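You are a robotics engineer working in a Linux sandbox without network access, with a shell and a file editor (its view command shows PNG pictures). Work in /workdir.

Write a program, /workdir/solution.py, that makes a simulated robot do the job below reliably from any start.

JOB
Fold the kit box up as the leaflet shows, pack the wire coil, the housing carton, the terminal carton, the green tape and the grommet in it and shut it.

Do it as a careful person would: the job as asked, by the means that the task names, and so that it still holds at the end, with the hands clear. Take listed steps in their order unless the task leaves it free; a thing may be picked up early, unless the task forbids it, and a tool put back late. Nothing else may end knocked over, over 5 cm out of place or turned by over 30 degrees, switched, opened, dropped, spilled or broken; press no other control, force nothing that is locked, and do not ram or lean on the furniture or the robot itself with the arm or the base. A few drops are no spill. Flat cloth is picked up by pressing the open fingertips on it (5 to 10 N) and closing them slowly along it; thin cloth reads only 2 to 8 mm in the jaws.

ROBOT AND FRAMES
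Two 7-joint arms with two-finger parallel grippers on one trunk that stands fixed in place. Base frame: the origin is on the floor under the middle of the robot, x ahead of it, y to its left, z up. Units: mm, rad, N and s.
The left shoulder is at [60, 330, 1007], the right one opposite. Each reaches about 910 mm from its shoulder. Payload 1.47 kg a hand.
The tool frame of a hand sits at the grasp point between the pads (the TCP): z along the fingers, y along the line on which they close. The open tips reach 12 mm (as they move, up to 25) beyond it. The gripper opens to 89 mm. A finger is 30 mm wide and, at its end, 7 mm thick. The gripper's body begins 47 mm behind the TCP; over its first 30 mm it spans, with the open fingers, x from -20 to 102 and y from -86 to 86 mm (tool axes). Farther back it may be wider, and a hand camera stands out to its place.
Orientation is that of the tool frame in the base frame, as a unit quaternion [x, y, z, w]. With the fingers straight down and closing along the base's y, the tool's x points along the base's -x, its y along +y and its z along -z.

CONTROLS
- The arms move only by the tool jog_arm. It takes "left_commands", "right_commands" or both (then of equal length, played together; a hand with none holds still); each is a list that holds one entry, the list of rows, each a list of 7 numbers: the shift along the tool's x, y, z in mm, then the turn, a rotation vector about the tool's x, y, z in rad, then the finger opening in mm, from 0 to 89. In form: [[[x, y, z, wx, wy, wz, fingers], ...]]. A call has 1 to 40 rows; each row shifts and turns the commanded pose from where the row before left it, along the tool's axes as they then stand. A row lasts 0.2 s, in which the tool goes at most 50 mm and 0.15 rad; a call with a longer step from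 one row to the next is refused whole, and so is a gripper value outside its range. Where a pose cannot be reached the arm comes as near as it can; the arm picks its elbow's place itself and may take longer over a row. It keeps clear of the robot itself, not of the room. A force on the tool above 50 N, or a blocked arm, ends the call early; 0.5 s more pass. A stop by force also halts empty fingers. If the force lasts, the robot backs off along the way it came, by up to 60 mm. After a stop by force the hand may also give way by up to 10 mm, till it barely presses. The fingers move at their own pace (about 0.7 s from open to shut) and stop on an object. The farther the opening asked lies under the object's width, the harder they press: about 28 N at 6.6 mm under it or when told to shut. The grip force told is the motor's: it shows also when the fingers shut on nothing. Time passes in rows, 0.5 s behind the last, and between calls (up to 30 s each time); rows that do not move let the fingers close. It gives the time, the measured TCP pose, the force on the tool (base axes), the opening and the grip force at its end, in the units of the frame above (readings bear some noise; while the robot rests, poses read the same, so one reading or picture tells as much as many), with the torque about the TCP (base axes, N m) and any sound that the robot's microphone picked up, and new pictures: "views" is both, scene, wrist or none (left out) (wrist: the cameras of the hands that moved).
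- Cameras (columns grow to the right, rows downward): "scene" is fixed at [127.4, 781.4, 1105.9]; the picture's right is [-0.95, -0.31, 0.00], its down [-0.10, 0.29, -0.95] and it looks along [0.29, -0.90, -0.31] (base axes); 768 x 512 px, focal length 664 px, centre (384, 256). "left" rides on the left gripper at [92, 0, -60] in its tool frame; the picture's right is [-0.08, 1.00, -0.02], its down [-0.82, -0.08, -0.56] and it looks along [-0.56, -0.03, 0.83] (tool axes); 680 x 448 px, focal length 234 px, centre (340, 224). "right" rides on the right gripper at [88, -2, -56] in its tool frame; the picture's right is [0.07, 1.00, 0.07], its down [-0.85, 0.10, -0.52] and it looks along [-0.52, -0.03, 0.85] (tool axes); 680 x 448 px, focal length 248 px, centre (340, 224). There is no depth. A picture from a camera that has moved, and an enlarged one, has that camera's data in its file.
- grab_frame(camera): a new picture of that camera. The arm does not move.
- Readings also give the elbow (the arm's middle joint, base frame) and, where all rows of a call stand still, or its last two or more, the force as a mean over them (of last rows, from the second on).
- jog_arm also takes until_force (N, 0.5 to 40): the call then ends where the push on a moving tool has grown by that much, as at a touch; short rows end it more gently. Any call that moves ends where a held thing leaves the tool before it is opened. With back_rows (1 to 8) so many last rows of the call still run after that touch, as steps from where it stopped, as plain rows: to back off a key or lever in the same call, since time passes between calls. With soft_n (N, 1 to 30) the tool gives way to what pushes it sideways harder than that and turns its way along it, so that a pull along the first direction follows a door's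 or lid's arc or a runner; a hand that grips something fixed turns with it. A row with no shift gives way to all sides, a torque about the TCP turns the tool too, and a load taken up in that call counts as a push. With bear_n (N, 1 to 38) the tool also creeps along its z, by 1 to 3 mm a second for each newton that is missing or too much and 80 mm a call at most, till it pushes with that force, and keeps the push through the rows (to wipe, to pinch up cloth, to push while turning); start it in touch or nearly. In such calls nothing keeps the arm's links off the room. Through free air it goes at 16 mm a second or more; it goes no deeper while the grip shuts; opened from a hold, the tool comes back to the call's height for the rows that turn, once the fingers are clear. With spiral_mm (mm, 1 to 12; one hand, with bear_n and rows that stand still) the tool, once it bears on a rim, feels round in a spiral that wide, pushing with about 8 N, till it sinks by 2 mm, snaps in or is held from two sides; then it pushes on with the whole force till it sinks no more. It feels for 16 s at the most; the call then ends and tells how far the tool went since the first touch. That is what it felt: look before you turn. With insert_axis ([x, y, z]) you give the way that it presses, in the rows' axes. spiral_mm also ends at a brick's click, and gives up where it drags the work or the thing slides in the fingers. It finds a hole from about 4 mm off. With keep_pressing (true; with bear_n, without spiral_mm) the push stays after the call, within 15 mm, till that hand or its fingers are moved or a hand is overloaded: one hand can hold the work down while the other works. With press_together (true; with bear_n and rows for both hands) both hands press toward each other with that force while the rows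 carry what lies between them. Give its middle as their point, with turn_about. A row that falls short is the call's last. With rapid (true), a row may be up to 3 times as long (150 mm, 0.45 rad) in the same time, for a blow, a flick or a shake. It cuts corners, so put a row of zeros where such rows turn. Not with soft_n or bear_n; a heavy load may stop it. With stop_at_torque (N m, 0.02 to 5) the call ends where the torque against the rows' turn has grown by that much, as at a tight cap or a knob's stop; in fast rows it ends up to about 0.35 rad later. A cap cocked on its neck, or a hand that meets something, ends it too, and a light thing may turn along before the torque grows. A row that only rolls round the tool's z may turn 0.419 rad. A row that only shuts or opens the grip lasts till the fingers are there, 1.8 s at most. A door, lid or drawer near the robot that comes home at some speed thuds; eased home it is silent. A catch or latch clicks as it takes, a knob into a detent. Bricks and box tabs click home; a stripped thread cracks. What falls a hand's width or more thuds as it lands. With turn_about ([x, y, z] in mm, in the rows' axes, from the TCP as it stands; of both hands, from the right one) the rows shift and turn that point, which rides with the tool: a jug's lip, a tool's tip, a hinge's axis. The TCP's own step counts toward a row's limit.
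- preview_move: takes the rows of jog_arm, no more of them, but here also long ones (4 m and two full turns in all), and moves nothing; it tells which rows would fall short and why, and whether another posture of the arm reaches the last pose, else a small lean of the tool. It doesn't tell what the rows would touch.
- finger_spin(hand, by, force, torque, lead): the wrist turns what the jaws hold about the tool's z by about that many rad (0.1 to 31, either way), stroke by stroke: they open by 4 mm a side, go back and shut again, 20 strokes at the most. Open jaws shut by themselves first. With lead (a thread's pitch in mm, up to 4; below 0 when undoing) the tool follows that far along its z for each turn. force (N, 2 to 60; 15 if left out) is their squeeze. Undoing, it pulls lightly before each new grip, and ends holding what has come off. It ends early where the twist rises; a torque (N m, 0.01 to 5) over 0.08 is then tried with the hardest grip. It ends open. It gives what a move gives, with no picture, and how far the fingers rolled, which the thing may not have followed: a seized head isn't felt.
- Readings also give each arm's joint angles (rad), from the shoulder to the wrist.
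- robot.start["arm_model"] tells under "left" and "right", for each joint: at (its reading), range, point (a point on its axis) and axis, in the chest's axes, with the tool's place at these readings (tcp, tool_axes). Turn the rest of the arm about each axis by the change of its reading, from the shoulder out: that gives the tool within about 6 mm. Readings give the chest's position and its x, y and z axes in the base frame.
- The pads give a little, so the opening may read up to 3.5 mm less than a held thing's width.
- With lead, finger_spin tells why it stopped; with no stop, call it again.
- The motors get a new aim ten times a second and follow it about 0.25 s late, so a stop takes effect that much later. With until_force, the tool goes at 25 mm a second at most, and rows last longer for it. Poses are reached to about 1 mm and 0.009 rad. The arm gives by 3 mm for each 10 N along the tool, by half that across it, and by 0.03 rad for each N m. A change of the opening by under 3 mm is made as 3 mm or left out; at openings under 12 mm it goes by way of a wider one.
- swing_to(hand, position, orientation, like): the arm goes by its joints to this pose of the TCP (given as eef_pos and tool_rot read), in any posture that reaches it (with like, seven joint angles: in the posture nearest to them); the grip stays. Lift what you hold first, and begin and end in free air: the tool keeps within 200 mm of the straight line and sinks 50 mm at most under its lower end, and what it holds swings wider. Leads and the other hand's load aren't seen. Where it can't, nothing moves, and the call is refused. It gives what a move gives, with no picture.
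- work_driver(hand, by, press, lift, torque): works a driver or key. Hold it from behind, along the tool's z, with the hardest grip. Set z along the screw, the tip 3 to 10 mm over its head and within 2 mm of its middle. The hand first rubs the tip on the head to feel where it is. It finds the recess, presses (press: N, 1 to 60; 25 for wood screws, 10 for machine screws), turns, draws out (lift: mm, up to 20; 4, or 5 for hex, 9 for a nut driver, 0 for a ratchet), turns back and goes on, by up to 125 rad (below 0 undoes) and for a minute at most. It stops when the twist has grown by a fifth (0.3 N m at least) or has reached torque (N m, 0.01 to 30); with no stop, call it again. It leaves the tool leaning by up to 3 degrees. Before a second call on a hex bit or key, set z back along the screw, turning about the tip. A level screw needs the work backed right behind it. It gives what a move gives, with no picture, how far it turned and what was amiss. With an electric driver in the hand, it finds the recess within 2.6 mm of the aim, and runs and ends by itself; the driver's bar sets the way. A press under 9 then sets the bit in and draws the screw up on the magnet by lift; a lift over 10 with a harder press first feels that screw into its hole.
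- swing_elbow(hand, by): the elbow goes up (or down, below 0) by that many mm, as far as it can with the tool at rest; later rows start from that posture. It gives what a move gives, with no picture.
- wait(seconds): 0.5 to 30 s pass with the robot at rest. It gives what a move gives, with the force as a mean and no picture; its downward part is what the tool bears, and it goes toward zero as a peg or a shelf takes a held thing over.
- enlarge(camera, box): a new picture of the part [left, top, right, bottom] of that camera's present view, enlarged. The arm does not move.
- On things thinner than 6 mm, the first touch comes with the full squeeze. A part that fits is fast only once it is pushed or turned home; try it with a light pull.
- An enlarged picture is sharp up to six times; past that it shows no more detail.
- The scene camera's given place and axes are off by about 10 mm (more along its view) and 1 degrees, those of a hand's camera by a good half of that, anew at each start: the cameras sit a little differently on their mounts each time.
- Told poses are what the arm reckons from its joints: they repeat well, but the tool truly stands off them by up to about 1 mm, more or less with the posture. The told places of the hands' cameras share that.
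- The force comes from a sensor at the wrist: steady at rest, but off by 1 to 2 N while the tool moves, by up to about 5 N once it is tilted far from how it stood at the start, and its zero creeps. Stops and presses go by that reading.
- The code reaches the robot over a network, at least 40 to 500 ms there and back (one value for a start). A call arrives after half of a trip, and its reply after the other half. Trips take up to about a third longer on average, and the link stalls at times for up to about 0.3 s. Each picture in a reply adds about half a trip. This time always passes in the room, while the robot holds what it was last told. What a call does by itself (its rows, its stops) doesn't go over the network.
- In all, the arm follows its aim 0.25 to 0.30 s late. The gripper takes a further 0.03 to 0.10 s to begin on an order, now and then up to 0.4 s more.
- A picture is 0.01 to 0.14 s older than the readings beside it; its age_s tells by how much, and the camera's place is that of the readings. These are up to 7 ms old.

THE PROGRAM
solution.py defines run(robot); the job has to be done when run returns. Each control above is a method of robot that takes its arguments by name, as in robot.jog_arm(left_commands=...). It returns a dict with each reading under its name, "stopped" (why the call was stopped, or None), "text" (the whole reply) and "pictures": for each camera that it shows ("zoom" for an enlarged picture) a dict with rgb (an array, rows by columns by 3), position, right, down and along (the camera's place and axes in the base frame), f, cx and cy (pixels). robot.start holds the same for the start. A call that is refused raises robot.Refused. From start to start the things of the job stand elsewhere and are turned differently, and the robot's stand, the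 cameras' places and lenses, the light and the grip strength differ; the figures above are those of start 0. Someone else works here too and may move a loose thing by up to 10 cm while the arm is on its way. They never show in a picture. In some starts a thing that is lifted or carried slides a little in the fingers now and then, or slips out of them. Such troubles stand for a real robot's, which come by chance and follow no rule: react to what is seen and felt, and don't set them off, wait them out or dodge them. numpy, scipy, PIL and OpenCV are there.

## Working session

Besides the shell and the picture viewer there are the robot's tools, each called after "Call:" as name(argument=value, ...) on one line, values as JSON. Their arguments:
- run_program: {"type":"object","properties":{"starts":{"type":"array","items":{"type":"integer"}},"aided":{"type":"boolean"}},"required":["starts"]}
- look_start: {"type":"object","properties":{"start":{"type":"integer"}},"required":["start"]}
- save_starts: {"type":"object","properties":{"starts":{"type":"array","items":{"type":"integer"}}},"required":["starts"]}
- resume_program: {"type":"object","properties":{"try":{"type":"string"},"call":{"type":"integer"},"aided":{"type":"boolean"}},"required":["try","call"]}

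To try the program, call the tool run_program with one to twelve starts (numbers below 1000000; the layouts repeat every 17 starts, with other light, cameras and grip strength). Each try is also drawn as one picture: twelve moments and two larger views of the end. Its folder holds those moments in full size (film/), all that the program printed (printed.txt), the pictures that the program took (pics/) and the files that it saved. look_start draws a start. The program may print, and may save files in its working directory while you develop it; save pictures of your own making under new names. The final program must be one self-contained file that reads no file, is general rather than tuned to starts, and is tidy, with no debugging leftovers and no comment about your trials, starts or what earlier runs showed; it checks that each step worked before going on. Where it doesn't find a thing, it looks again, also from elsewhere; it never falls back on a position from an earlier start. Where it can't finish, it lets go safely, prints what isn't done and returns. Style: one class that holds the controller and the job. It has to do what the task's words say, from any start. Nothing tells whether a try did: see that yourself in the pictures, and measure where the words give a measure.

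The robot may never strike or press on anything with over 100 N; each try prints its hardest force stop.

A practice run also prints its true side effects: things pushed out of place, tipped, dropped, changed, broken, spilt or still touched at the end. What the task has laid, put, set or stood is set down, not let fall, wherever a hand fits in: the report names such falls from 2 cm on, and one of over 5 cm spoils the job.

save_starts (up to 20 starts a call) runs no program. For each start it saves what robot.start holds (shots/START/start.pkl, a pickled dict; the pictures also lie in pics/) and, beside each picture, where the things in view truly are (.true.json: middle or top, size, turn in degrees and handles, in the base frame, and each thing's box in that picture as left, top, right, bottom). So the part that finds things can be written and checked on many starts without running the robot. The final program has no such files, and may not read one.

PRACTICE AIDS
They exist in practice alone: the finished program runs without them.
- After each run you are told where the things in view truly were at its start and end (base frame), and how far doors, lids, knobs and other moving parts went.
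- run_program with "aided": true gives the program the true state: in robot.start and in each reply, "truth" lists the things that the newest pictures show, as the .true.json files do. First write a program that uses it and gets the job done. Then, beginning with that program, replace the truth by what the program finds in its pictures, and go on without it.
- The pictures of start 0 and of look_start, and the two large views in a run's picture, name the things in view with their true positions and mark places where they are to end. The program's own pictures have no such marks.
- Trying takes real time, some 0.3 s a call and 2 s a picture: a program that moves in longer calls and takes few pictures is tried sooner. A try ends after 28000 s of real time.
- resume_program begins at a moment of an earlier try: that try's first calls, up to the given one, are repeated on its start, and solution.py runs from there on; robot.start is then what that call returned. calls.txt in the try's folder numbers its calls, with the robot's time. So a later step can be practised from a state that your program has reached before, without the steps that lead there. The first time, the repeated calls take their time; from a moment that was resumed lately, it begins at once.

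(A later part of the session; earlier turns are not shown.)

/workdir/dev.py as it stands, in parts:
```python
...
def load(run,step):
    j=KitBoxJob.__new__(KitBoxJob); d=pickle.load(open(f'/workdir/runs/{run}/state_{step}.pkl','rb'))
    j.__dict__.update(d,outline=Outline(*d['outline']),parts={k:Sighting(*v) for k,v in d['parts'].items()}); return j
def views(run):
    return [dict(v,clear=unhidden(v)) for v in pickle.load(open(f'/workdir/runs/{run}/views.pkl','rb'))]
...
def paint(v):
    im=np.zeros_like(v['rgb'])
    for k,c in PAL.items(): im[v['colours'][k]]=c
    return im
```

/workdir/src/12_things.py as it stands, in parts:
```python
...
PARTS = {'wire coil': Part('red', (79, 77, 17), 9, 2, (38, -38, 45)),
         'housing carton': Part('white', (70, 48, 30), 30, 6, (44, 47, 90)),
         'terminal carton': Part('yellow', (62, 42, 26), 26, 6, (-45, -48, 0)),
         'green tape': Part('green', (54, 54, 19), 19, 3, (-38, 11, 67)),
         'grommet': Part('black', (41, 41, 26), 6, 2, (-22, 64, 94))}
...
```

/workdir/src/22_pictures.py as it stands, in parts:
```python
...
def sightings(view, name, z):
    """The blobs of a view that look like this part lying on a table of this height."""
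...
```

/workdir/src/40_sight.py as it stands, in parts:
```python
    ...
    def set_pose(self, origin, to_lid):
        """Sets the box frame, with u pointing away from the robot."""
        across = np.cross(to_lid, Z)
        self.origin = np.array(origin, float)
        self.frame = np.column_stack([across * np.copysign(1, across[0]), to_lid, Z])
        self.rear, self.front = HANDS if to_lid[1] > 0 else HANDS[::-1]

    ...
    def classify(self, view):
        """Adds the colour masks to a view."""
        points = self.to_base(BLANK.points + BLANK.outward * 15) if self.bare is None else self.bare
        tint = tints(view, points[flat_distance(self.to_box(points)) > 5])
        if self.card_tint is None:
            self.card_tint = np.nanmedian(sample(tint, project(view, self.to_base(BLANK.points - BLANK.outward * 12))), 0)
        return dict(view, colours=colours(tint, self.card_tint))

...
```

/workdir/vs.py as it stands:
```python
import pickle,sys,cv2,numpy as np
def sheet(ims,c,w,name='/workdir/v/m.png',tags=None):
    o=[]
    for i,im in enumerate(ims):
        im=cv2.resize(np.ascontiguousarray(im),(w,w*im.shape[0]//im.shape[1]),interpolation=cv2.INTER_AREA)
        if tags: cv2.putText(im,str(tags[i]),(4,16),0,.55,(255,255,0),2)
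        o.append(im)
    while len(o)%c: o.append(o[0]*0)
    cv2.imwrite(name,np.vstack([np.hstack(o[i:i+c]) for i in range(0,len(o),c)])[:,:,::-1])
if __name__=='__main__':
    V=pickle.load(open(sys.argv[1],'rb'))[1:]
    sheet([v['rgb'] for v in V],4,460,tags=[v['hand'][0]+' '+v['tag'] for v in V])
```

Call:
run_program(starts=[36,38,39,41,42,43,44,45], aided=true)

```text
start 36: the program ran to its end; ended at 762 s after 308 calls; force stops 0; side effects: none; picture: runs/057_start36/film.png
truly, at the start (base frame, mm): kit box middle [533.0, -202.0, 735.0], turned -17.0 degrees; wire coil middle [719.0, -567.0, 742.0]; kit box inside top [533.0, -201.0, 737.0], turned -17.0 degrees; housing carton middle [651.0, 191.0, 749.0], turned 66.0 degrees; terminal carton middle [534.0, -542.0, 747.0], turned 20.0 degrees; green tape middle [436.0, -467.0, 743.0], turned 23.0 degrees; grommet middle [432.0, 13.0, 748.0], turned -151.0 degrees; kit box inner wall middle [481.0, -374.0, 735.0], turned to 0.0 degrees (shut 90.0, open 0.0); kit box left front ear middle [385.0, -286.0, 735.0], turned to -0.0 degrees (shut 90.0, open 0.0); kit box wall top middle [489.0, -347.0, 735.0], turned to -0.0 degrees (shut 90.0, open 0.0); kit box front wall middle [497.0, -319.0, 735.0], turned to -0.0 degrees (shut 90.0, open 0.0); kit box left back ear middle [456.0, -52.0, 735.0], turned to 0.0 degrees (shut 90.0, open 0.0); kit box left side middle [420.0, -168.0, 735.0], turned to 0.0 degrees (shut 90.0, open 0.0); kit box left lid wing middle [500.0, 61.0, 735.0], turned to 0.0 degrees (shut 90.0, open 0.0); kit box back wall middle [568.0, -85.0, 735.0], turned to -0.0 degrees (shut 90.0, open 0.0); kit box right front ear middle [609.0, -353.0, 735.0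], turned to -0.0 degrees (shut 90.0, open 0.0)
truly, at the end (base frame, mm): kit box middle [502.0, -104.0, 735.0], turned -4.0 degrees; kit box inside top [502.0, -103.0, 737.0], turned -4.0 degrees; kit box wall top middle [495.0, -198.0, 786.0], turned to 90.9 degrees (shut 90.0, open 0.0); kit box front wall middle [495.0, -201.0, 761.0], turned to 89.4 degrees (shut 90.0, open 0.0); kit box lid flap middle [496.0, -189.0, 766.0], turned to 87.5 degrees (shut 90.0, open 0.0); kit box inner wall middle [496.0, -194.0, 761.0], turned to 88.3 degrees (shut 90.0, open 0.0); kit box lid middle [502.0, -97.0, 787.0], turned to 92.2 degrees (shut 90.0, open 0.0); kit box left lid wing middle [415.0, -95.0, 767.0], turned to 88.1 degrees (shut 90.0, open 0.0); kit box right lid wing middle [589.0, -107.0, 767.0], turned to 88.1 degrees (shut 90.0, open 0.0); kit box left side middle [411.0, -98.0, 761.0], turned to 90.5 degrees (shut 90.0, open 0.0); kit box right side middle [593.0, -111.0, 761.0], turned to 90.7 degrees (shut 90.0, open 0.0)
truly, parts that move: kit box inner wall turns from 90 (shut) to 0 (open) degrees: 0 at the start, 0 to 108.9 on the way, 88.3 at the end; kit box left front ear turns from 90 (shut) to 0 (open) degrees: -0 at the start, -34.5 to 153.6 on the way, 89.6 at the end; kit box wall top turns from 90 (shut) to 0 (open) degrees: -0 at the start, -0 to 97.4 on the way, 90.9 at the end; kit box front wall turns from 90 (shut) to 0 (open) degrees: -0 at the start, -0 to 90.5 on the way, 89.4 at the end; kit box left back ear turns from 90 (shut) to 0 (open) degrees: 0 at the start, -34.5 to 153.9 on the way, 89.5 at the end; kit box left side turns from 90 (shut) to 0 (open) degrees: 0 at the start, 0 to 148.2 on the way, 90.5 at the end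; kit box left lid wing turns from 90 (shut) to 0 (open) degrees: 0 at the start, 0 to 147.2 on the way, 88.1 at the end; kit box back wall turns from 90 (shut) to 0 (open) degrees: -0 at the start, -0 to 87.5 on the way, 87.5 at the end
survey:33 lay_out:82 fold_sides:117 fold_front:156 fold_back:180 fold_lid:200 pack:284 shut:303 let_go:307 elbow -409

start 38: the program ran to its end; ended at 766 s after 313 calls; force stops 0; side effects: none; picture: runs/057_start38/film.png
truly, at the start (base frame, mm): kit box middle [556.0, -80.0, 750.0], turned 23.0 degrees; wire coil middle [608.0, -414.0, 757.0]; kit box inside top [555.0, -78.0, 751.0], turned 23.0 degrees; housing carton middle [492.0, -360.0, 764.0], turned -99.0 degrees; terminal carton middle [645.0, 347.0, 760.0], turned 113.0 degrees; green tape middle [809.0, -270.0, 758.0], turned 142.0 degrees; grommet middle [517.0, 314.0, 762.0], turned 78.0 degrees; kit box lid middle [464.0, 141.0, 750.0], turned to 0.0 degrees (shut 90.0, open 0.0); kit box lid flap middle [420.0, 245.0, 750.0], turned to 0.0 degrees (shut 90.0, open 0.0); kit box left lid wing middle [364.0, 103.0, 750.0], turned to 0.0 degrees (shut 90.0, open 0.0); kit box right lid wing middle [561.0, 185.0, 750.0], turned to 0.0 degrees (shut 90.0, open 0.0); kit box back wall middle [509.0, 33.0, 750.0], turned to -0.0 degrees (shut 90.0, open 0.0); kit box left back ear middle [401.0, -13.0, 750.0], turned to 0.0 degrees (shut 90.0, open 0.0); kit box right back ear middle [617.0, 78.0, 750.0], turned to 0.0 degrees (shut 90.0, open 0.0); kit box left front ear middle [495.0, -238.0, 750.0], turned to -0.0 degrees (shut 90.0, open 0.0); kit box left side middle [448.0, -125.0, 750.0], turned to 0.0 degrees (shut 90.0,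 open 0.0)
truly, at the end (base frame, mm): kit box inside top [526.0, -87.0, 751.0], turned 4.0 degrees; kit box wall top middle [533.0, -182.0, 801.0], turned to 89.8 degrees (shut 90.0, open 0.0); kit box front wall middle [533.0, -186.0, 775.0], turned to 89.4 degrees (shut 90.0, open 0.0); kit box inner wall middle [533.0, -178.0, 776.0], turned to 89.4 degrees (shut 90.0, open 0.0); kit box lid flap middle [532.0, -174.0, 776.0], turned to 86.1 degrees (shut 90.0, open 0.0); kit box lid middle [526.0, -82.0, 799.0], turned to 93.6 degrees (shut 90.0, open 0.0); kit box left side middle [435.0, -95.0, 775.0], turned to 90.0 degrees (shut 90.0, open 0.0); kit box left lid wing middle [439.0, -91.0, 778.0], turned to 88.1 degrees (shut 90.0, open 0.0); spray bottle middle [850.0, 417.0, 883.0], turned -38.0 degrees; kit box right lid wing middle [614.0, -79.0, 778.0], turned to 88.0 degrees (shut 90.0, open 0.0); kit box right side middle [618.0, -82.0, 775.0], turned to 90.0 degrees (shut 90.0, open 0.0)
truly, parts that move: kit box lid turns from 90 (shut) to 0 (open) degrees: 0 at the start, -1.7 to 93.8 on the way, 93.6 at the end; kit box lid flap turns from 90 (shut) to 0 (open) degrees: 0 at the start, -31.1 to 134.5 on the way, 86.1 at the end; kit box left lid wing turns from 90 (shut) to 0 (open) degrees: 0 at the start, -0.2 to 148.1 on the way, 88.1 at the end; kit box right lid wing turns from 90 (shut) to 0 (open) degrees: 0 at the start, 0 to 147.8 on the way, 88 at the end; kit box back wall turns from 90 (shut) to 0 (open) degrees: -0 at the start, -0 to 87.6 on the way, 87.6 at the end; kit box left back ear turns from 90 (shut) to 0 (open) degrees: 0 at the start, -40.3 to 155 on the way, 89.5 at the end; kit box right back ear turns from 90 (shut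) to 0 (open) degrees: 0 at the start, -66 to 152.5 on the way, 89.5 at the end; kit box left front ear turns from 90 (shut) to 0 (open) degrees: -0 at the start, -40.3 to 152.8 on the way, 89.6 at the end
survey:33 lay_out:74 fold_sides:111 fold_front:150 fold_back:174 fold_lid:194 pack:289 shut:308 let_go:312 elbow -458

start 39: the program ran to its end; ended at 808 s after 336 calls; force stops 0; side effects: none; picture: runs/057_start39/film.png
truly, at the start (base frame, mm): kit box middle [552.0, -131.0, 741.0], turned 1.0 degrees; wire coil middle [787.0, -381.0, 749.0]; kit box inside top [552.0, -130.0, 743.0], turned 1.0 degrees; housing carton middle [712.0, 313.0, 755.0], turned -57.0 degrees; terminal carton middle [438.0, -343.0, 753.0], turned 130.0 degrees; green tape middle [542.0, -540.0, 750.0], turned 53.0 degrees; grommet middle [448.0, 308.0, 752.0], turned 115.0 degrees; kit box left lid wing middle [440.0, 109.0, 741.0], turned to 0.0 degrees (shut 90.0, open 0.0); kit box left back ear middle [433.0, -12.0, 741.0], turned to 0.0 degrees (shut 90.0, open 0.0); kit box back wall middle [550.0, -9.0, 741.0], turned to -0.0 degrees (shut 90.0, open 0.0); kit box lid middle [548.0, 108.0, 741.0], turned to 0.0 degrees (shut 90.0, open 0.0); kit box left side middle [435.0, -133.0, 741.0], turned to 0.0 degrees (shut 90.0, open 0.0); kit box lid flap middle [546.0, 220.0, 741.0], turned to 0.0 degrees (shut 90.0, open 0.0); kit box right lid wing middle [655.0, 113.0, 741.0], turned to 0.0 degrees (shut 90.0, open 0.0); kit box right back ear middle [667.0, -8.0, 741.0], turned to 0.0 degrees (shut 90.0, open 0.0); kit box left front ear middle [437.0, -256.0, 741.0], turned to -0.0 degrees (shut 90.0, open 0.0)
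truly, at the end (base frame, mm): kit box inside top [495.0, -124.0, 743.0], turned 6.0 degrees; kit box back wall middle [486.0, -28.0, 767.0], turned to 87.6 degrees (shut 90.0, open 0.0); kit box lid middle [495.0, -119.0, 789.0], turned to 94.4 degrees (shut 90.0, open 0.0); kit box left lid wing middle [408.0, -130.0, 769.0], turned to 88.1 degrees (shut 90.0, open 0.0); kit box left side middle [404.0, -135.0, 767.0], turned to 90.4 degrees (shut 90.0, open 0.0); kit box right lid wing middle [582.0, -113.0, 769.0], turned to 88.0 degrees (shut 90.0, open 0.0); kit box right side middle [586.0, -117.0, 767.0], turned to 90.4 degrees (shut 90.0, open 0.0); kit box wall top middle [505.0, -219.0, 793.0], turned to 88.5 degrees (shut 90.0, open 0.0); kit box lid flap middle [504.0, -210.0, 765.0], turned to 85.4 degrees (shut 90.0, open 0.0); kit box inner wall middle [504.0, -215.0, 767.0], turned to 90.7 degrees (shut 90.0, open 0.0); kit box front wall middle [505.0, -222.0, 767.0], turned to 89.4 degrees (shut 90.0, open 0.0); box leaflet middle [827.0, -43.0, 873.0], turned -79.0 degrees
truly, parts that move: kit box left lid wing turns from 90 (shut) to 0 (open) degrees: 0 at the start, 0 to 148.1 on the way, 88.1 at the end; kit box left back ear turns from 90 (shut) to 0 (open) degrees: 0 at the start, -44.3 to 154.4 on the way, 89.5 at the end; kit box back wall turns from 90 (shut) to 0 (open) degrees: -0 at the start, -0 to 87.6 on the way, 87.6 at the end; kit box lid turns from 90 (shut) to 0 (open) degrees: 0 at the start, -1.8 to 94.4 on the way, 94.4 at the end; kit box left side turns from 90 (shut) to 0 (open) degrees: 0 at the start, 0 to 150.6 on the way, 90.4 at the end; kit box lid flap turns from 90 (shut) to 0 (open) degrees: 0 at the start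, -32 to 135.1 on the way, 85.4 at the end; kit box right lid wing turns from 90 (shut) to 0 (open) degrees: 0 at the start, -0.1 to 148 on the way, 88 at the end; kit box right back ear turns from 90 (shut) to 0 (open) degrees: 0 at the start, -49.2 to 152.9 on the way, 89.5 at the end
FAILED 335 RuntimeError('the lid did not shut') ['shut', 'insist']
survey:32 lay_out:69 fold_sides:105 fold_front:144 fold_back:168 fold_lid:189 pack:284 elbow -461

start 41: the program ran to its end; ended at 694 s after 294 calls; force stops 0; side effects: none; picture: runs/057_start41/film.png
truly, at the start (base frame, mm): kit box middle [580.0, -76.0, 734.0], turned 3.0 degrees; wire coil middle [751.0, -288.0, 741.0]; kit box inside top [580.0, -75.0, 736.0], turned 3.0 degrees; housing carton middle [676.0, 358.0, 748.0], turned -13.0 degrees; terminal carton middle [443.0, -284.0, 746.0], turned 124.0 degrees; green tape middle [461.0, -438.0, 743.0], turned -103.0 degrees; grommet middle [830.0, 240.0, 747.0], turned -85.0 degrees; kit box left front ear middle [470.0, -206.0, 734.0], turned to -0.0 degrees (shut 90.0, open 0.0); kit box left lid wing middle [459.0, 160.0, 734.0], turned to 0.0 degrees (shut 90.0, open 0.0); kit box left back ear middle [456.0, 38.0, 734.0], turned to 0.0 degrees (shut 90.0, open 0.0); kit box inner wall middle [590.0, -256.0, 734.0], turned to 0.0 degrees (shut 90.0, open 0.0); kit box wall top middle [589.0, -227.0, 734.0], turned to -0.0 degrees (shut 90.0, open 0.0); kit box lid middle [566.0, 162.0, 734.0], turned to 0.0 degrees (shut 90.0, open 0.0); kit box front wall middle [587.0, -198.0, 734.0], turned to -0.0 degrees (shut 90.0, open 0.0); kit box back wall middle [573.0, 46.0, 734.0], turned to -0.0 degrees (shut 90.0,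 open 0.0); kit box lid flap middle [559.0, 275.0, 734.0], turned to 0.0 degrees (shut 90.0, open 0.0)
truly, at the end (base frame, mm): kit box inside top [532.0, -70.0, 736.0], turned -7.0 degrees; kit box wall top middle [521.0, -164.0, 785.0], turned to 86.2 degrees (shut 90.0, open 0.0); kit box front wall middle [520.0, -167.0, 760.0], turned to 89.5 degrees (shut 90.0, open 0.0); kit box inner wall middle [521.0, -160.0, 761.0], turned to 93.0 degrees (shut 90.0, open 0.0); kit box lid flap middle [522.0, -156.0, 758.0], turned to 87.0 degrees (shut 90.0, open 0.0); kit box lid middle [532.0, -65.0, 782.0], turned to 93.1 degrees (shut 90.0, open 0.0); kit box left side middle [440.0, -61.0, 760.0], turned to 89.5 degrees (shut 90.0, open 0.0); kit box left lid wing middle [445.0, -58.0, 762.0], turned to 88.0 degrees (shut 90.0, open 0.0); kit box right side middle [622.0, -82.0, 760.0], turned to 90.7 degrees (shut 90.0, open 0.0); kit box right lid wing middle [619.0, -78.0, 762.0], turned to 88.1 degrees (shut 90.0, open 0.0)
truly, parts that move: kit box left front ear turns from 90 (shut) to 0 (open) degrees: -0 at the start, -32.4 to 153.6 on the way, 89.6 at the end; kit box left lid wing turns from 90 (shut) to 0 (open) degrees: 0 at the start, 0 to 147.9 on the way, 88 at the end; kit box left back ear turns from 90 (shut) to 0 (open) degrees: 0 at the start, -32.4 to 156.3 on the way, 89.5 at the end; kit box inner wall turns from 90 (shut) to 0 (open) degrees: 0 at the start, 0 to 109.4 on the way, 93 at the end; kit box wall top turns from 90 (shut) to 0 (open) degrees: -0 at the start, -0 to 91.8 on the way, 86.2 at the end; kit box lid turns from 90 (shut) to 0 (open) degrees: 0 at the start, -1.7 to 93.1 on the way, 93.1 at the end; kit box front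 wall turns from 90 (shut) to 0 (open) degrees: -0 at the start, -0 to 90.5 on the way, 89.5 at the end; kit box back wall turns from 90 (shut) to 0 (open) degrees: -0 at the start, -0 to 89 on the way, 89 at the end
survey:33 lay_out:59 fold_sides:94 fold_front:133 fold_back:157 fold_lid:177 pack:271 shut:290 let_go:293 elbow -435

start 42: the program ran to its end; ended at 753 s after 357 calls; force stops 0; side effects: none; picture: runs/057_start42/film.png
truly, at the start (base frame, mm): kit box middle [621.0, 25.0, 740.0], turned 50.0 degrees; wire coil middle [732.0, -230.0, 748.0]; kit box inside top [619.0, 26.0, 742.0], turned 50.0 degrees; housing carton middle [656.0, 462.0, 753.0], turned -53.0 degrees; terminal carton middle [494.0, 496.0, 752.0], turned 165.0 degrees; green tape middle [592.0, -418.0, 748.0], turned -101.0 degrees; grommet middle [584.0, -265.0, 753.0], turned -11.0 degrees; kit box right lid wing middle [505.0, 263.0, 740.0], turned to 0.0 degrees (shut 90.0, open 0.0); kit box lid middle [438.0, 180.0, 740.0], turned to -0.0 degrees (shut 90.0, open 0.0); kit box lid flap middle [353.0, 252.0, 740.0], turned to 0.0 degrees (shut 90.0, open 0.0); kit box right back ear middle [604.0, 193.0, 740.0], turned to 0.0 degrees (shut 90.0, open 0.0); kit box left side middle [545.0, -65.0, 740.0], turned to 0.0 degrees (shut 90.0, open 0.0); kit box back wall middle [528.0, 104.0, 740.0], turned to -0.0 degrees (shut 90.0, open 0.0); kit box left back ear middle [452.0, 14.0, 740.0], turned to 0.0 degrees (shut 90.0, open 0.0); kit box left lid wing middle [366.0, 100.0, 740.0], turned to 0.0 degrees (shut 90.0, open 0.0); kit box left front ear middle [638.0, -144.0, 740.0], turned to -0.0 degrees (shut 90.0, open 0.0)
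truly, at the end (base frame, mm): kit box middle [539.0, 80.0, 740.0], turned 9.0 degrees; wire coil middle [583.0, 50.0, 751.0]; kit box inside top [539.0, 82.0, 742.0], turned 9.0 degrees; housing carton middle [576.0, 133.0, 756.0], turned -81.0 degrees; terminal carton middle [501.0, 25.0, 755.0], turned -171.0 degrees; green tape middle [585.0, -477.0, 748.0], turned -98.0 degrees; grommet middle [584.0, -265.0, 753.0], turned -11.0 degrees; kit box wall top middle [554.0, -12.0, 792.0], turned to 88.4 degrees (shut 90.0, open 0.0); kit box left side middle [449.0, 65.0, 766.0], turned to 90.1 degrees (shut 90.0, open 0.0); kit box inner wall middle [554.0, -9.0, 767.0], turned to 90.8 degrees (shut 90.0, open 0.0); kit box front wall middle [555.0, -16.0, 766.0], turned to 89.4 degrees (shut 90.0, open 0.0); kit box left back ear middle [462.0, 164.0, 766.0], turned to 86.3 degrees (shut 90.0, open 0.0); kit box right side middle [630.0, 95.0, 766.0], turned to 90.0 degrees (shut 90.0, open 0.0); kit box right back ear middle [586.0, 184.0, 766.0], turned to 86.6 degrees (shut 90.0, open 0.0); kit box back wall middle [520.0, 200.0, 744.0], turned to 8.9 degrees (shut 90.0, open 0.0); kit box lid flap middle [487.0, 405.0, 793.0], turned to 79.6 degrees (shut 90.0, open 0.0)
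truly, parts that move: kit box right lid wing turns from 90 (shut) to 0 (open) degrees: 0 at the start, 0 to 148.1 on the way, 88.1 at the end; kit box lid turns from 90 (shut) to 0 (open) degrees: -0 at the start, -2 to 10.6 on the way, -1.4 at the end; kit box lid flap turns from 90 (shut) to 0 (open) degrees: 0 at the start, -29.7 to 134.8 on the way, 79.6 at the end; kit box right back ear turns from 90 (shut) to 0 (open) degrees: 0 at the start, -64.1 to 155 on the way, 86.6 at the end; kit box left side turns from 90 (shut) to 0 (open) degrees: 0 at the start, 0 to 148.7 on the way, 90.1 at the end; kit box back wall turns from 90 (shut) to 0 (open) degrees: -0 at the start, -0 to 9 on the way, 8.9 at the end; kit box left back ear turns from 90 (shut) to 0 (open) degrees: 0 at the start, -36.5 to 154.3 on the way, 86.3 at the end; kit box left lid wing turns from 90 (shut) to 0 (open) degrees: 0 at the start, -0.1 to 148.2 on the way, 88.1 at the end
FAILED 356 RuntimeError('the green tape did not get into the box') ['pack', 'g', 'pack_part']
survey:33 lay_out:84 fold_sides:121 fold_front:161 fold_back:185 fold_lid:205 elbow -363

start 43: the program ran to its end; ended at 750 s after 338 calls; force stops 0; side effects: none; picture: runs/057_start43/film.png
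truly, at the start (base frame, mm): kit box middle [565.0, -165.0, 732.0], turned 10.0 degrees; wire coil middle [582.0, -501.0, 739.0]; kit box inside top [565.0, -164.0, 733.0], turned 10.0 degrees; housing carton middle [472.0, 242.0, 746.0], turned -150.0 degrees; terminal carton middle [449.0, -457.0, 744.0], turned 106.0 degrees; green tape middle [357.0, 155.0, 740.0], turned -84.0 degrees; grommet middle [392.0, -245.0, 744.0], turned 4.0 degrees; kit box left lid wing middle [418.0, 56.0, 732.0], turned to 0.0 degrees (shut 90.0, open 0.0); kit box lid middle [524.0, 71.0, 732.0], turned to 0.0 degrees (shut 90.0, open 0.0); kit box lid flap middle [505.0, 181.0, 732.0], turned to 0.0 degrees (shut 90.0, open 0.0); kit box left back ear middle [429.0, -65.0, 732.0], turned to 0.0 degrees (shut 90.0, open 0.0); kit box back wall middle [544.0, -45.0, 732.0], turned to -0.0 degrees (shut 90.0, open 0.0); kit box right lid wing middle [629.0, 92.0, 732.0], turned to 0.0 degrees (shut 90.0, open 0.0); kit box right back ear middle [659.0, -25.0, 732.0], turned to 0.0 degrees (shut 90.0, open 0.0); kit box left side middle [450.0, -185.0, 732.0], turned to 0.0 degrees (shut 90.0, open 0.0); kit box left front ear middle [471.0, -306.0, 732.0], turned to -0.0 degrees (shut 90.0, open 0.0)
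truly, at the end (base frame, mm): kit box inside top [491.0, -129.0, 733.0], turned 3.0 degrees; kit box wall top middle [496.0, -224.0, 783.0], turned to 90.4 degrees (shut 90.0, open 0.0); kit box front wall middle [497.0, -228.0, 758.0], turned to 89.4 degrees (shut 90.0, open 0.0); kit box lid flap middle [496.0, -216.0, 762.0], turned to 87.1 degrees (shut 90.0, open 0.0); kit box inner wall middle [496.0, -220.0, 758.0], turned to 88.8 degrees (shut 90.0, open 0.0); kit box lid middle [491.0, -124.0, 783.0], turned to 92.6 degrees (shut 90.0, open 0.0); kit box left lid wing middle [404.0, -132.0, 763.0], turned to 88.4 degrees (shut 90.0, open 0.0); kit box left side middle [400.0, -136.0, 758.0], turned to 90.6 degrees (shut 90.0, open 0.0); kit box right lid wing middle [579.0, -122.0, 763.0], turned to 88.1 degrees (shut 90.0, open 0.0); kit box right side middle [582.0, -126.0, 758.0], turned to 90.5 degrees (shut 90.0, open 0.0)
truly, parts that move: kit box left lid wing turns from 90 (shut) to 0 (open) degrees: 0 at the start, 0 to 148.4 on the way, 88.4 at the end; kit box lid turns from 90 (shut) to 0 (open) degrees: 0 at the start, -1.6 to 92.8 on the way, 92.6 at the end; kit box lid flap turns from 90 (shut) to 0 (open) degrees: 0 at the start, -31.1 to 134.9 on the way, 87.1 at the end; kit box left back ear turns from 90 (shut) to 0 (open) degrees: 0 at the start, -39.6 to 155.1 on the way, 89.5 at the end; kit box back wall turns from 90 (shut) to 0 (open) degrees: -0 at the start, -0 to 87.5 on the way, 87.5 at the end; kit box right lid wing turns from 90 (shut) to 0 (open) degrees: 0 at the start, -0.1 to 147.7 on the way, 88.1 at the end; kit box right back ear turns from 90 (shut) to 0 (open) degrees: 0 at the start, -54.1 to 153.3 on the way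, 89.5 at the end; kit box left side turns from 90 (shut) to 0 (open) degrees: 0 at the start, 0 to 149.4 on the way, 90.6 at the end
survey:32 lay_out:84 fold_sides:122 fold_front:161 fold_back:185 fold_lid:206 pack:314 shut:333 let_go:337 elbow -545

start 44: the program ran to its end; ended at 892 s after 336 calls; force stops 0; side effects: none; picture: runs/057_start44/film.png
truly, at the start (base frame, mm): kit box middle [640.0, -122.0, 733.0], turned 0.0 degrees; wire coil middle [808.0, -368.0, 740.0]; kit box inside top [640.0, -121.0, 735.0], turned 0.0 degrees; housing carton middle [557.0, -382.0, 748.0], turned 53.0 degrees; terminal carton middle [754.0, 329.0, 745.0], turned 173.0 degrees; green tape middle [532.0, 347.0, 741.0], turned 8.0 degrees; grommet middle [662.0, -473.0, 746.0], turned -11.0 degrees; kit box left lid wing middle [532.0, 120.0, 733.0], turned to 0.0 degrees (shut 90.0, open 0.0); kit box left back ear middle [522.0, -1.0, 733.0], turned to 0.0 degrees (shut 90.0, open 0.0); kit box lid middle [639.0, 117.0, 733.0], turned to 0.0 degrees (shut 90.0, open 0.0); kit box back wall middle [639.0, 0.0, 733.0], turned to -0.0 degrees (shut 90.0, open 0.0); kit box left front ear middle [524.0, -246.0, 733.0], turned to -0.0 degrees (shut 90.0, open 0.0); kit box left side middle [523.0, -123.0, 733.0], turned to 0.0 degrees (shut 90.0, open 0.0); kit box lid flap middle [638.0, 229.0, 733.0], turned to 0.0 degrees (shut 90.0, open 0.0); kit box right lid wing middle [746.0, 121.0, 733.0], turned to 0.0 degrees (shut 90.0, open 0.0); kit box front wall middle [641.0, -245.0, 733.0], turned to -0.0 degrees (shut 90.0, open 0.0)
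truly, at the end (base frame, mm): kit box middle [554.0, 118.0, 733.0], turned 6.0 degrees; wire coil middle [595.0, 84.0, 743.0]; kit box inside top [553.0, 119.0, 735.0], turned 6.0 degrees; housing carton middle [593.0, 168.0, 751.0], turned 95.0 degrees; terminal carton middle [514.0, 66.0, 748.0], turned -174.0 degrees; green tape middle [514.0, 125.0, 744.0], turned -102.0 degrees; grommet middle [525.0, 179.0, 749.0], turned 98.0 degrees; kit box wall top middle [563.0, 25.0, 785.0], turned to 88.2 degrees (shut 90.0, open 0.0); kit box front wall middle [563.0, 21.0, 759.0], turned to 89.4 degrees (shut 90.0, open 0.0); kit box inner wall middle [563.0, 28.0, 760.0], turned to 91.0 degrees (shut 90.0, open 0.0); kit box left front ear middle [501.0, 18.0, 759.0], turned to 89.6 degrees (shut 90.0, open 0.0); kit box lid middle [539.0, 262.0, 861.0], turned to 34.5 degrees (shut 90.0, open 0.0); kit box lid flap middle [539.0, 256.0, 958.0], turned to 80.0 degrees (shut 90.0, open 0.0); kit box left lid wing middle [454.0, 234.0, 868.0], turned to 88.1 degrees (shut 90.0, open 0.0); kit box right lid wing middle [628.0, 252.0, 868.0], turned to 88.5 degrees (shut 90.0, open 0.0); kit box right side middle [645.0, 127.0, 759.0], turned to 90.0 degrees (shut 90.0, open 0.0)
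truly, parts that move: kit box left lid wing turns from 90 (shut) to 0 (open) degrees: 0 at the start, -0.2 to 148.1 on the way, 88.1 at the end; kit box left back ear turns from 90 (shut) to 0 (open) degrees: 0 at the start, -36.5 to 155.3 on the way, 87.9 at the end; kit box lid turns from 90 (shut) to 0 (open) degrees: 0 at the start, -1.8 to 66.4 on the way, 34.5 at the end; kit box back wall turns from 90 (shut) to 0 (open) degrees: -0 at the start, -0 to 84.6 on the way, 64.3 at the end; kit box left front ear turns from 90 (shut) to 0 (open) degrees: -0 at the start, -36.6 to 153.1 on the way, 89.6 at the end; kit box left side turns from 90 (shut) to 0 (open) degrees: 0 at the start, 0 to 148.7 on the way, 89.9 at the end; kit box lid flap turns from 90 (shut) to 0 (open) degrees: 0 at the start, -30.9 to 134.8 on the way, 80 at the end; kit box right lid wing turns from 90 (shut) to 0 (open) degrees: 0 at the start, 0 to 148.6 on the way, 88.5 at the end
FAILED 335 RuntimeError('the lid did not shut') ['shut', 'insist']
survey:32 lay_out:82 fold_sides:119 fold_front:159 fold_back:183 fold_lid:203 pack:301 elbow -469

start 45: the program ran to its end; ended at 520 s after 221 calls; force stops 0; side effects: none; picture: runs/057_start45/film.png
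truly, at the start (base frame, mm): kit box middle [457.0, -83.0, 739.0], turned -10.0 degrees; wire coil middle [693.0, -482.0, 745.0]; kit box inside top [458.0, -81.0, 740.0], turned -10.0 degrees; housing carton middle [404.0, -389.0, 751.0], turned -161.0 degrees; terminal carton middle [503.0, -369.0, 750.0], turned 25.0 degrees; green tape middle [423.0, 374.0, 747.0], turned -114.0 degrees; grommet middle [379.0, 298.0, 750.0], turned -173.0 degrees; kit box inner wall middle [425.0, -260.0, 739.0], turned to 0.0 degrees (shut 90.0, open 0.0); spray bottle middle [399.0, -587.0, 872.0], turned -38.0 degrees; kit box back wall middle [479.0, 37.0, 739.0], turned to -0.0 degrees (shut 90.0, open 0.0); kit box wall top middle [430.0, -232.0, 739.0], turned to -0.0 degrees (shut 90.0, open 0.0); kit box right front ear middle [551.0, -225.0, 739.0], turned to -0.0 degrees (shut 90.0, open 0.0); kit box lid middle [500.0, 152.0, 739.0], turned to 0.0 degrees (shut 90.0, open 0.0); kit box left back ear middle [364.0, 58.0, 739.0], turned to 0.0 degrees (shut 90.0, open 0.0); kit box front wall middle [435.0, -203.0, 739.0], turned to -0.0 degrees (shut 90.0, open 0.0); kit box left lid wing middle [396.0, 175.0, 739.0], turned to 0.0 degrees (shut 90.0, open 0.0)
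truly, at the end (base frame, mm): kit box middle [428.0, -69.0, 739.0], turned -2.0 degrees; wire coil middle [464.0, -107.0, 748.0]; kit box inside top [428.0, -68.0, 740.0], turned -2.0 degrees; housing carton middle [404.0, -389.0, 751.0], turned -161.0 degrees; terminal carton middle [503.0, -369.0, 750.0], turned 25.0 degrees; green tape middle [423.0, 374.0, 747.0], turned -114.0 degrees; grommet middle [519.0, 370.0, 750.0], turned -173.0 degrees; kit box wall top middle [426.0, -163.0, 790.0], turned to 88.2 degrees (shut 90.0, open 0.0); kit box lid flap middle [438.0, 259.0, 794.0], turned to 79.4 degrees (shut 90.0, open 0.0); kit box inner wall middle [426.0, -159.0, 765.0], turned to 91.0 degrees (shut 90.0, open 0.0); kit box front wall middle [425.0, -166.0, 765.0], turned to 89.4 degrees (shut 90.0, open 0.0); kit box left side middle [337.0, -67.0, 765.0], turned to 90.4 degrees (shut 90.0, open 0.0); kit box right side middle [520.0, -72.0, 765.0], turned to 90.3 degrees (shut 90.0, open 0.0); kit box right lid wing middle [523.0, 166.0, 780.0], turned to 88.0 degrees (shut 90.0, open 0.0); kit box lid middle [435.0, 168.0, 760.0], turned to -1.4 degrees (shut 90.0, open 0.0); kit box left back ear middle [368.0, 27.0, 764.0], turned to 86.6 degrees (shut 90.0, open 0.0)
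truly, parts that move: kit box inner wall turns from 90 (shut) to 0 (open) degrees: 0 at the start, 0 to 109.2 on the way, 91 at the end; kit box back wall turns from 90 (shut) to 0 (open) degrees: -0 at the start, -0 to 0.2 on the way, 0.1 at the end; kit box wall top turns from 90 (shut) to 0 (open) degrees: -0 at the start, -0 to 90.1 on the way, 88.2 at the end; kit box right front ear turns from 90 (shut) to 0 (open) degrees: -0 at the start, -58.5 to 153.1 on the way, 89.6 at the end; kit box lid turns from 90 (shut) to 0 (open) degrees: 0 at the start, -1.7 to 11.3 on the way, -1.4 at the end; kit box left back ear turns from 90 (shut) to 0 (open) degrees: 0 at the start, -42.4 to 154.5 on the way, 86.6 at the end; kit box front wall turns from 90 (shut) to 0 (open) degrees: -0 at the start, -0 to 90.5 on the way, 89.4 at the end; kit box left lid wing turns from 90 (shut) to 0 (open) degrees: 0 at the start, 0 to 148 on the way, 88 at the end
FAILED 220 RuntimeError('the wire coil does not keep still') ['pack', 'g', 'pack_part', 'g', 'inspect']
survey:32 lay_out:59 fold_sides:94 fold_front:133 fold_back:157 fold_lid:177 elbow -509
```

```bash
cd /workdir; cp -r src old/src_057; for s in 36 38 41 43; do echo $s $(sed -n '/== pack/,$p' runs/057_start$s/log.txt | grep -E "fit_outline" | cut -c1-50); done; echo 39; sed -n '/== pack/,$p' runs/057_start39/log.txt | head -15 | cut -c1-130; echo 44;  sed -n '/== pack/,$p' runs/057_start44/log.txt | head -22 | cut -c1-130; echo 42; sed -n '/pack_part terminal/,$p' runs/057_start42/log.txt | head -14 | cut -c1-150; echo 45; sed -n '/== fold_lid/,$p' runs/057_start45/log.txt | head -9 | cut -c1-130
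```

```text
36 287 t673 fit_outline 0.98 303 t734 fit_outline 0.89 box 0.0 1.0 -0.2
38 292 t676 fit_outline 1.00 308 t737 fit_outline 0.95 box 0.2 0.5 -0.6
41 274 t610 fit_outline 0.99 290 t668 fit_outline 0.99 box -0.0 0.1 -0.1
43 317 t664 fit_outline 0.96 333 t722 fit_outline 1.00 box -1.3 -0.3 -0.1
39
284 t608 == pack  
287 t611   fit_outline  0.98  
289 t617     press r (-2.2 -98.5 52.1) F(1.2 -1.2 14.8) w0.0/22  
291 t627     shut_lid l (0.7 104.7 119.5) F(1.2 2.2 0.1) w0.0/22 BW 85 lid 7 box 1.3 -5.8 -0.2
292 t635   wait  0.88 2.02 0.12 l (0.8 105.1 119.6) F(0.9 2.0 0.1) w0.0/22  
293 t637     shut_lid l (0.9 31.6 187.8) F(0.9 2.3 0.0) w0.0/22 lid 26 
294 t643     shut_lid l (0.9 -51.2 79.1) F(-0.0 4.0 5.0) w0.0/22 lid 83 flap 112 
295 t645     release r (14.7 -103.3 84.0) F(-1.2 -0.1 0.3) w2.7/0 lid 86 flap 93 box 2.5 -4.9 0.1
296 t646     shut_lid r (14.6 -163.7 84.0) F(-0.2 0.5 0.3) w2.7/0  
297 t648     shut_lid l (0.6 -53.9 59.2) F(1.0 1.4 0.9) w0.0/22 lid 92 flap 88 
299 t658   wait  0.93 1.31 0.57 l (1.0 -52.8 59.5) F(0.5 1.4 0.7) w0.0/22  
301 t667   wait  -0.05 -0.33 0.28 l (-74.1 103.8 157.2) F(-0.1 -0.3 0.1) w88.8/0 BW 88 lbe 90 rbe 90 
303 t668   fit_outline  0.67  box 0.2 -4.7 -0.1
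305 t674     press r (-0.8 -98.8 53.9) F(-1.9 -0.9 15.5) w0.0/22  
307 t685     shut_lid l (1.2 103.8 119.8) F(1.1 1.4 0.3) w0.0/23  
44
301 t739 == pack  
305 t747   fit_outline  0.88  
307 t755     press r (-1.1 -99.7 52.5) F(0.9 -0.5 15.1) w0.0/21  
309 t765     shut_lid l (-0.1 103.8 119.6) F(-0.3 0.9 0.1) w0.0/22 BW 85 lid 7 box 1.9 -7.6 0.2
310 t774   wait  -0.34 0.84 -0.21 l (0.1 104.5 119.7) F(-0.3 0.8 -0.3) w0.0/21  
311 t776     shut_lid l (-0.5 31.3 187.4) F(0.3 1.2 -0.1) w0.0/21 lid 25 box 1.7 -6.5 -0.2
312 t781     shut_lid l (-1.0 -40.2 115.3) F(-0.2 0.9 1.1) w0.0/21 lid 66 
313 t787     shut_lid l (-0.4 252.4 138.9) F(0.0 -0.6 0.0) w0.0/22 lid 31 
314 t789     release r (10.4 -94.8 81.8) F(0.3 0.3 0.5) w2.8/0  box 1.0 -4.6 -0.2
315 t790     shut_lid r (10.3 -154.7 81.6) F(0.2 0.5 0.4) w2.8/0  
317 t794     press r (-0.2 -99.8 53.9) F(0.4 -0.6 14.4) w0.0/21  
319 t805     shut_lid l (-0.3 104.1 118.9) F(0.1 0.4 -0.1) w0.0/21 BW 65 lid 40 
320 t814   wait  -0.07 0.27 -0.04 l (-0.1 104.1 119.3) F(-0.1 0.3 -0.1) w0.0/21  
321 t816     shut_lid l (-0.3 31.9 187.4) F(-0.2 0.2 -0.1) w0.0/21 lid 46 
322 t822     shut_lid l (-0.9 -39.2 117.4) F(-0.5 1.0 0.2) w0.0/21 lid 66 
323 t827     shut_lid l (-0.1 252.3 141.0) F(-0.0 -0.4 -0.4) w0.0/21 lid 33 
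324 t830     release r (11.1 -94.7 83.4) F(0.6 0.3 0.7) w2.8/0  
325 t831     shut_lid r (10.7 -154.7 82.6) F(0.5 0.5 0.5) w2.8/0  
327 t835     press r (-0.5 -99.5 53.9) F(1.4 -0.1 15.2) w0.0/22  
329 t846     shut_lid l (0.1 103.8 119.5) F(-0.2 0.1 -0.2) w0.0/22 lid 41 
330 t855   wait  -0.11 0.02 -0.26 l (0.7 104.3 119.7) F(-0.1 0.1 -0.2) w0.0/22  
331 t857     shut_lid l (0.8 31.1 187.4) F(-0.4 -0.2 -0.3) w0.0/22 lid 47 
42
253 t572   pack_part terminal carton 1.7 [-47.8 -47.5  14.9]  
257 t578   inspect green tape [ 592. -418.] [56. 56.] d0.1 err [ 0.2 -0.2]   
260 t583   take green tape None room26 w55.6 r (-30.0 -498.9 18.4) F(0.0 0.3 0.1) w75.6/0  
262 t587   transfer green tape False [ 592. -418.] [56. 56.] d0.1 err [ 7.2 58.8]  r (-29.2 -498.5 86.1) F(0.4 0.1 0.3) w83.6/0  
265 t592   fit_outline  0.92  
271 t599   inspect green tape [ 584. -476.] [56. 55.] d0.1 err [-0.6  0.6]   box -0.5 -0.5 0.0
274 t603   take green tape None room8 w55.1 r (-44.1 -557.1 28.0) F(0.3 0.4 0.2) w75.6/0  
276 t606   transfer green tape False [ 584. -476.] [56. 55.] d0.1 err [-0.6  0.6]  r (-43.8 -556.6 96.4) F(0.3 0.5 0.5) w83.6/0  
279 t611   fit_outline  0.91  
282 t616   inspect green tape [ 584. -476.] [55. 55.] d0.1 err [-0.8  0.7]   
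285 t620   take green tape None room8 w54.7 r (-43.5 -555.8 27.5) F(0.4 0.4 0.5) w74.5/0  
287 t623   transfer green tape False [ 584. -476.] [55. 55.] d0.1 err [-0.8  0.7]  r (-44.3 -556.1 95.8) F(0.5 0.5 0.2) w82.2/0  
290 t628   fit_outline  0.92  
293 t633   inspect green tape [ 584. -476.] [55. 55.] d0.1 err [-0.8  0.5]   
45
177 t439 == fold_lid  
180 t444   inspect wire coil [ 692. -482.] [86. 83.] d0.3 err [-1.1  0. ]   
184 t453   take wire coil [ 28.6 -15.   26.9] room9 w18.2 r (305.7 -419.7 2.5) F(-0.2 0.2 0.2) w13.9/14  
188 t464   set_down  True dz0.4 r (16.4 -14.7 5.4) F(-0.3 0.2 0.3) w13.9/13  
190 t467   transfer wire coil True [ 465. -108.] [86. 83.] d0.3 err [ 0.8 -1.2]  r (15.8 -14.7 71.2) F(-0.1 -0.0 -0.4) w40.0/0  
196 t473   seek wire coil  
202 t480   seek wire coil  
208 t486   seek wire coil  
214 t492   seek wire coil  
```

```bash
cd /workdir && grep -E "^ *(312|322)\b" runs/057_start44/calls.txt | cut -c1-300; grep -E "^ *(260|274)\b" runs/057_start42/calls.txt | cut -c1-300; ls runs/057_start44 runs/057_start44/film | tr '\n' ' '; cat > t23.py <<'E'
from dev import *
ims=[]
for a in sys.argv[1:]:
    run,n=a.split(':'); j=load(run,'survey'); v=min(views(run),key=lambda v:abs(v['n']-int(n)))
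    j.set_pose(v['origin'],v['frame'][:,1]); v=j.classify(v); ims+=[v['rgb'],paint(v)]
    print(run,v['n'],[(k,['%.1f'%s.doubt for s in sightings(v,k,j.origin[2])]) for k in PARTS])
sheet(ims,2,500)
E
python3 t23.py 057_start42:271 057_start45:193
```

```text
312 780.9 s jog_arm
322 821.5 s jog_arm
260 583.3 s jog_arm
274 603.3 s jog_arm
runs/057_start44: calls.txt film film.png log.txt pics printed.txt solution.py state_fold_back.pkl state_fold_front.pkl state_fold_lid.pkl state_fold_sides.pkl state_lay_out.pkl state_pack.pkl state_survey.pkl views.pkl  runs/057_start44/film: 00_0s.png 01_42s.png 02_65s.png 03_101s.png 04_149s.png 05_208s.png 06_260s.png 07_368s.png 08_519s.png 09_679s.png 10_765s.png 11_892s.png 057_start42 271 [('wire coil', []), ('housing carton', []), ('terminal carton', []), ('green tape', ['0.1']), ('grommet', ['1.4'])]
057_start45 193 [('wire coil', []), ('housing carton', []), ('terminal carton', ['1.7']), ('green tape', []), ('grommet', [])]
```

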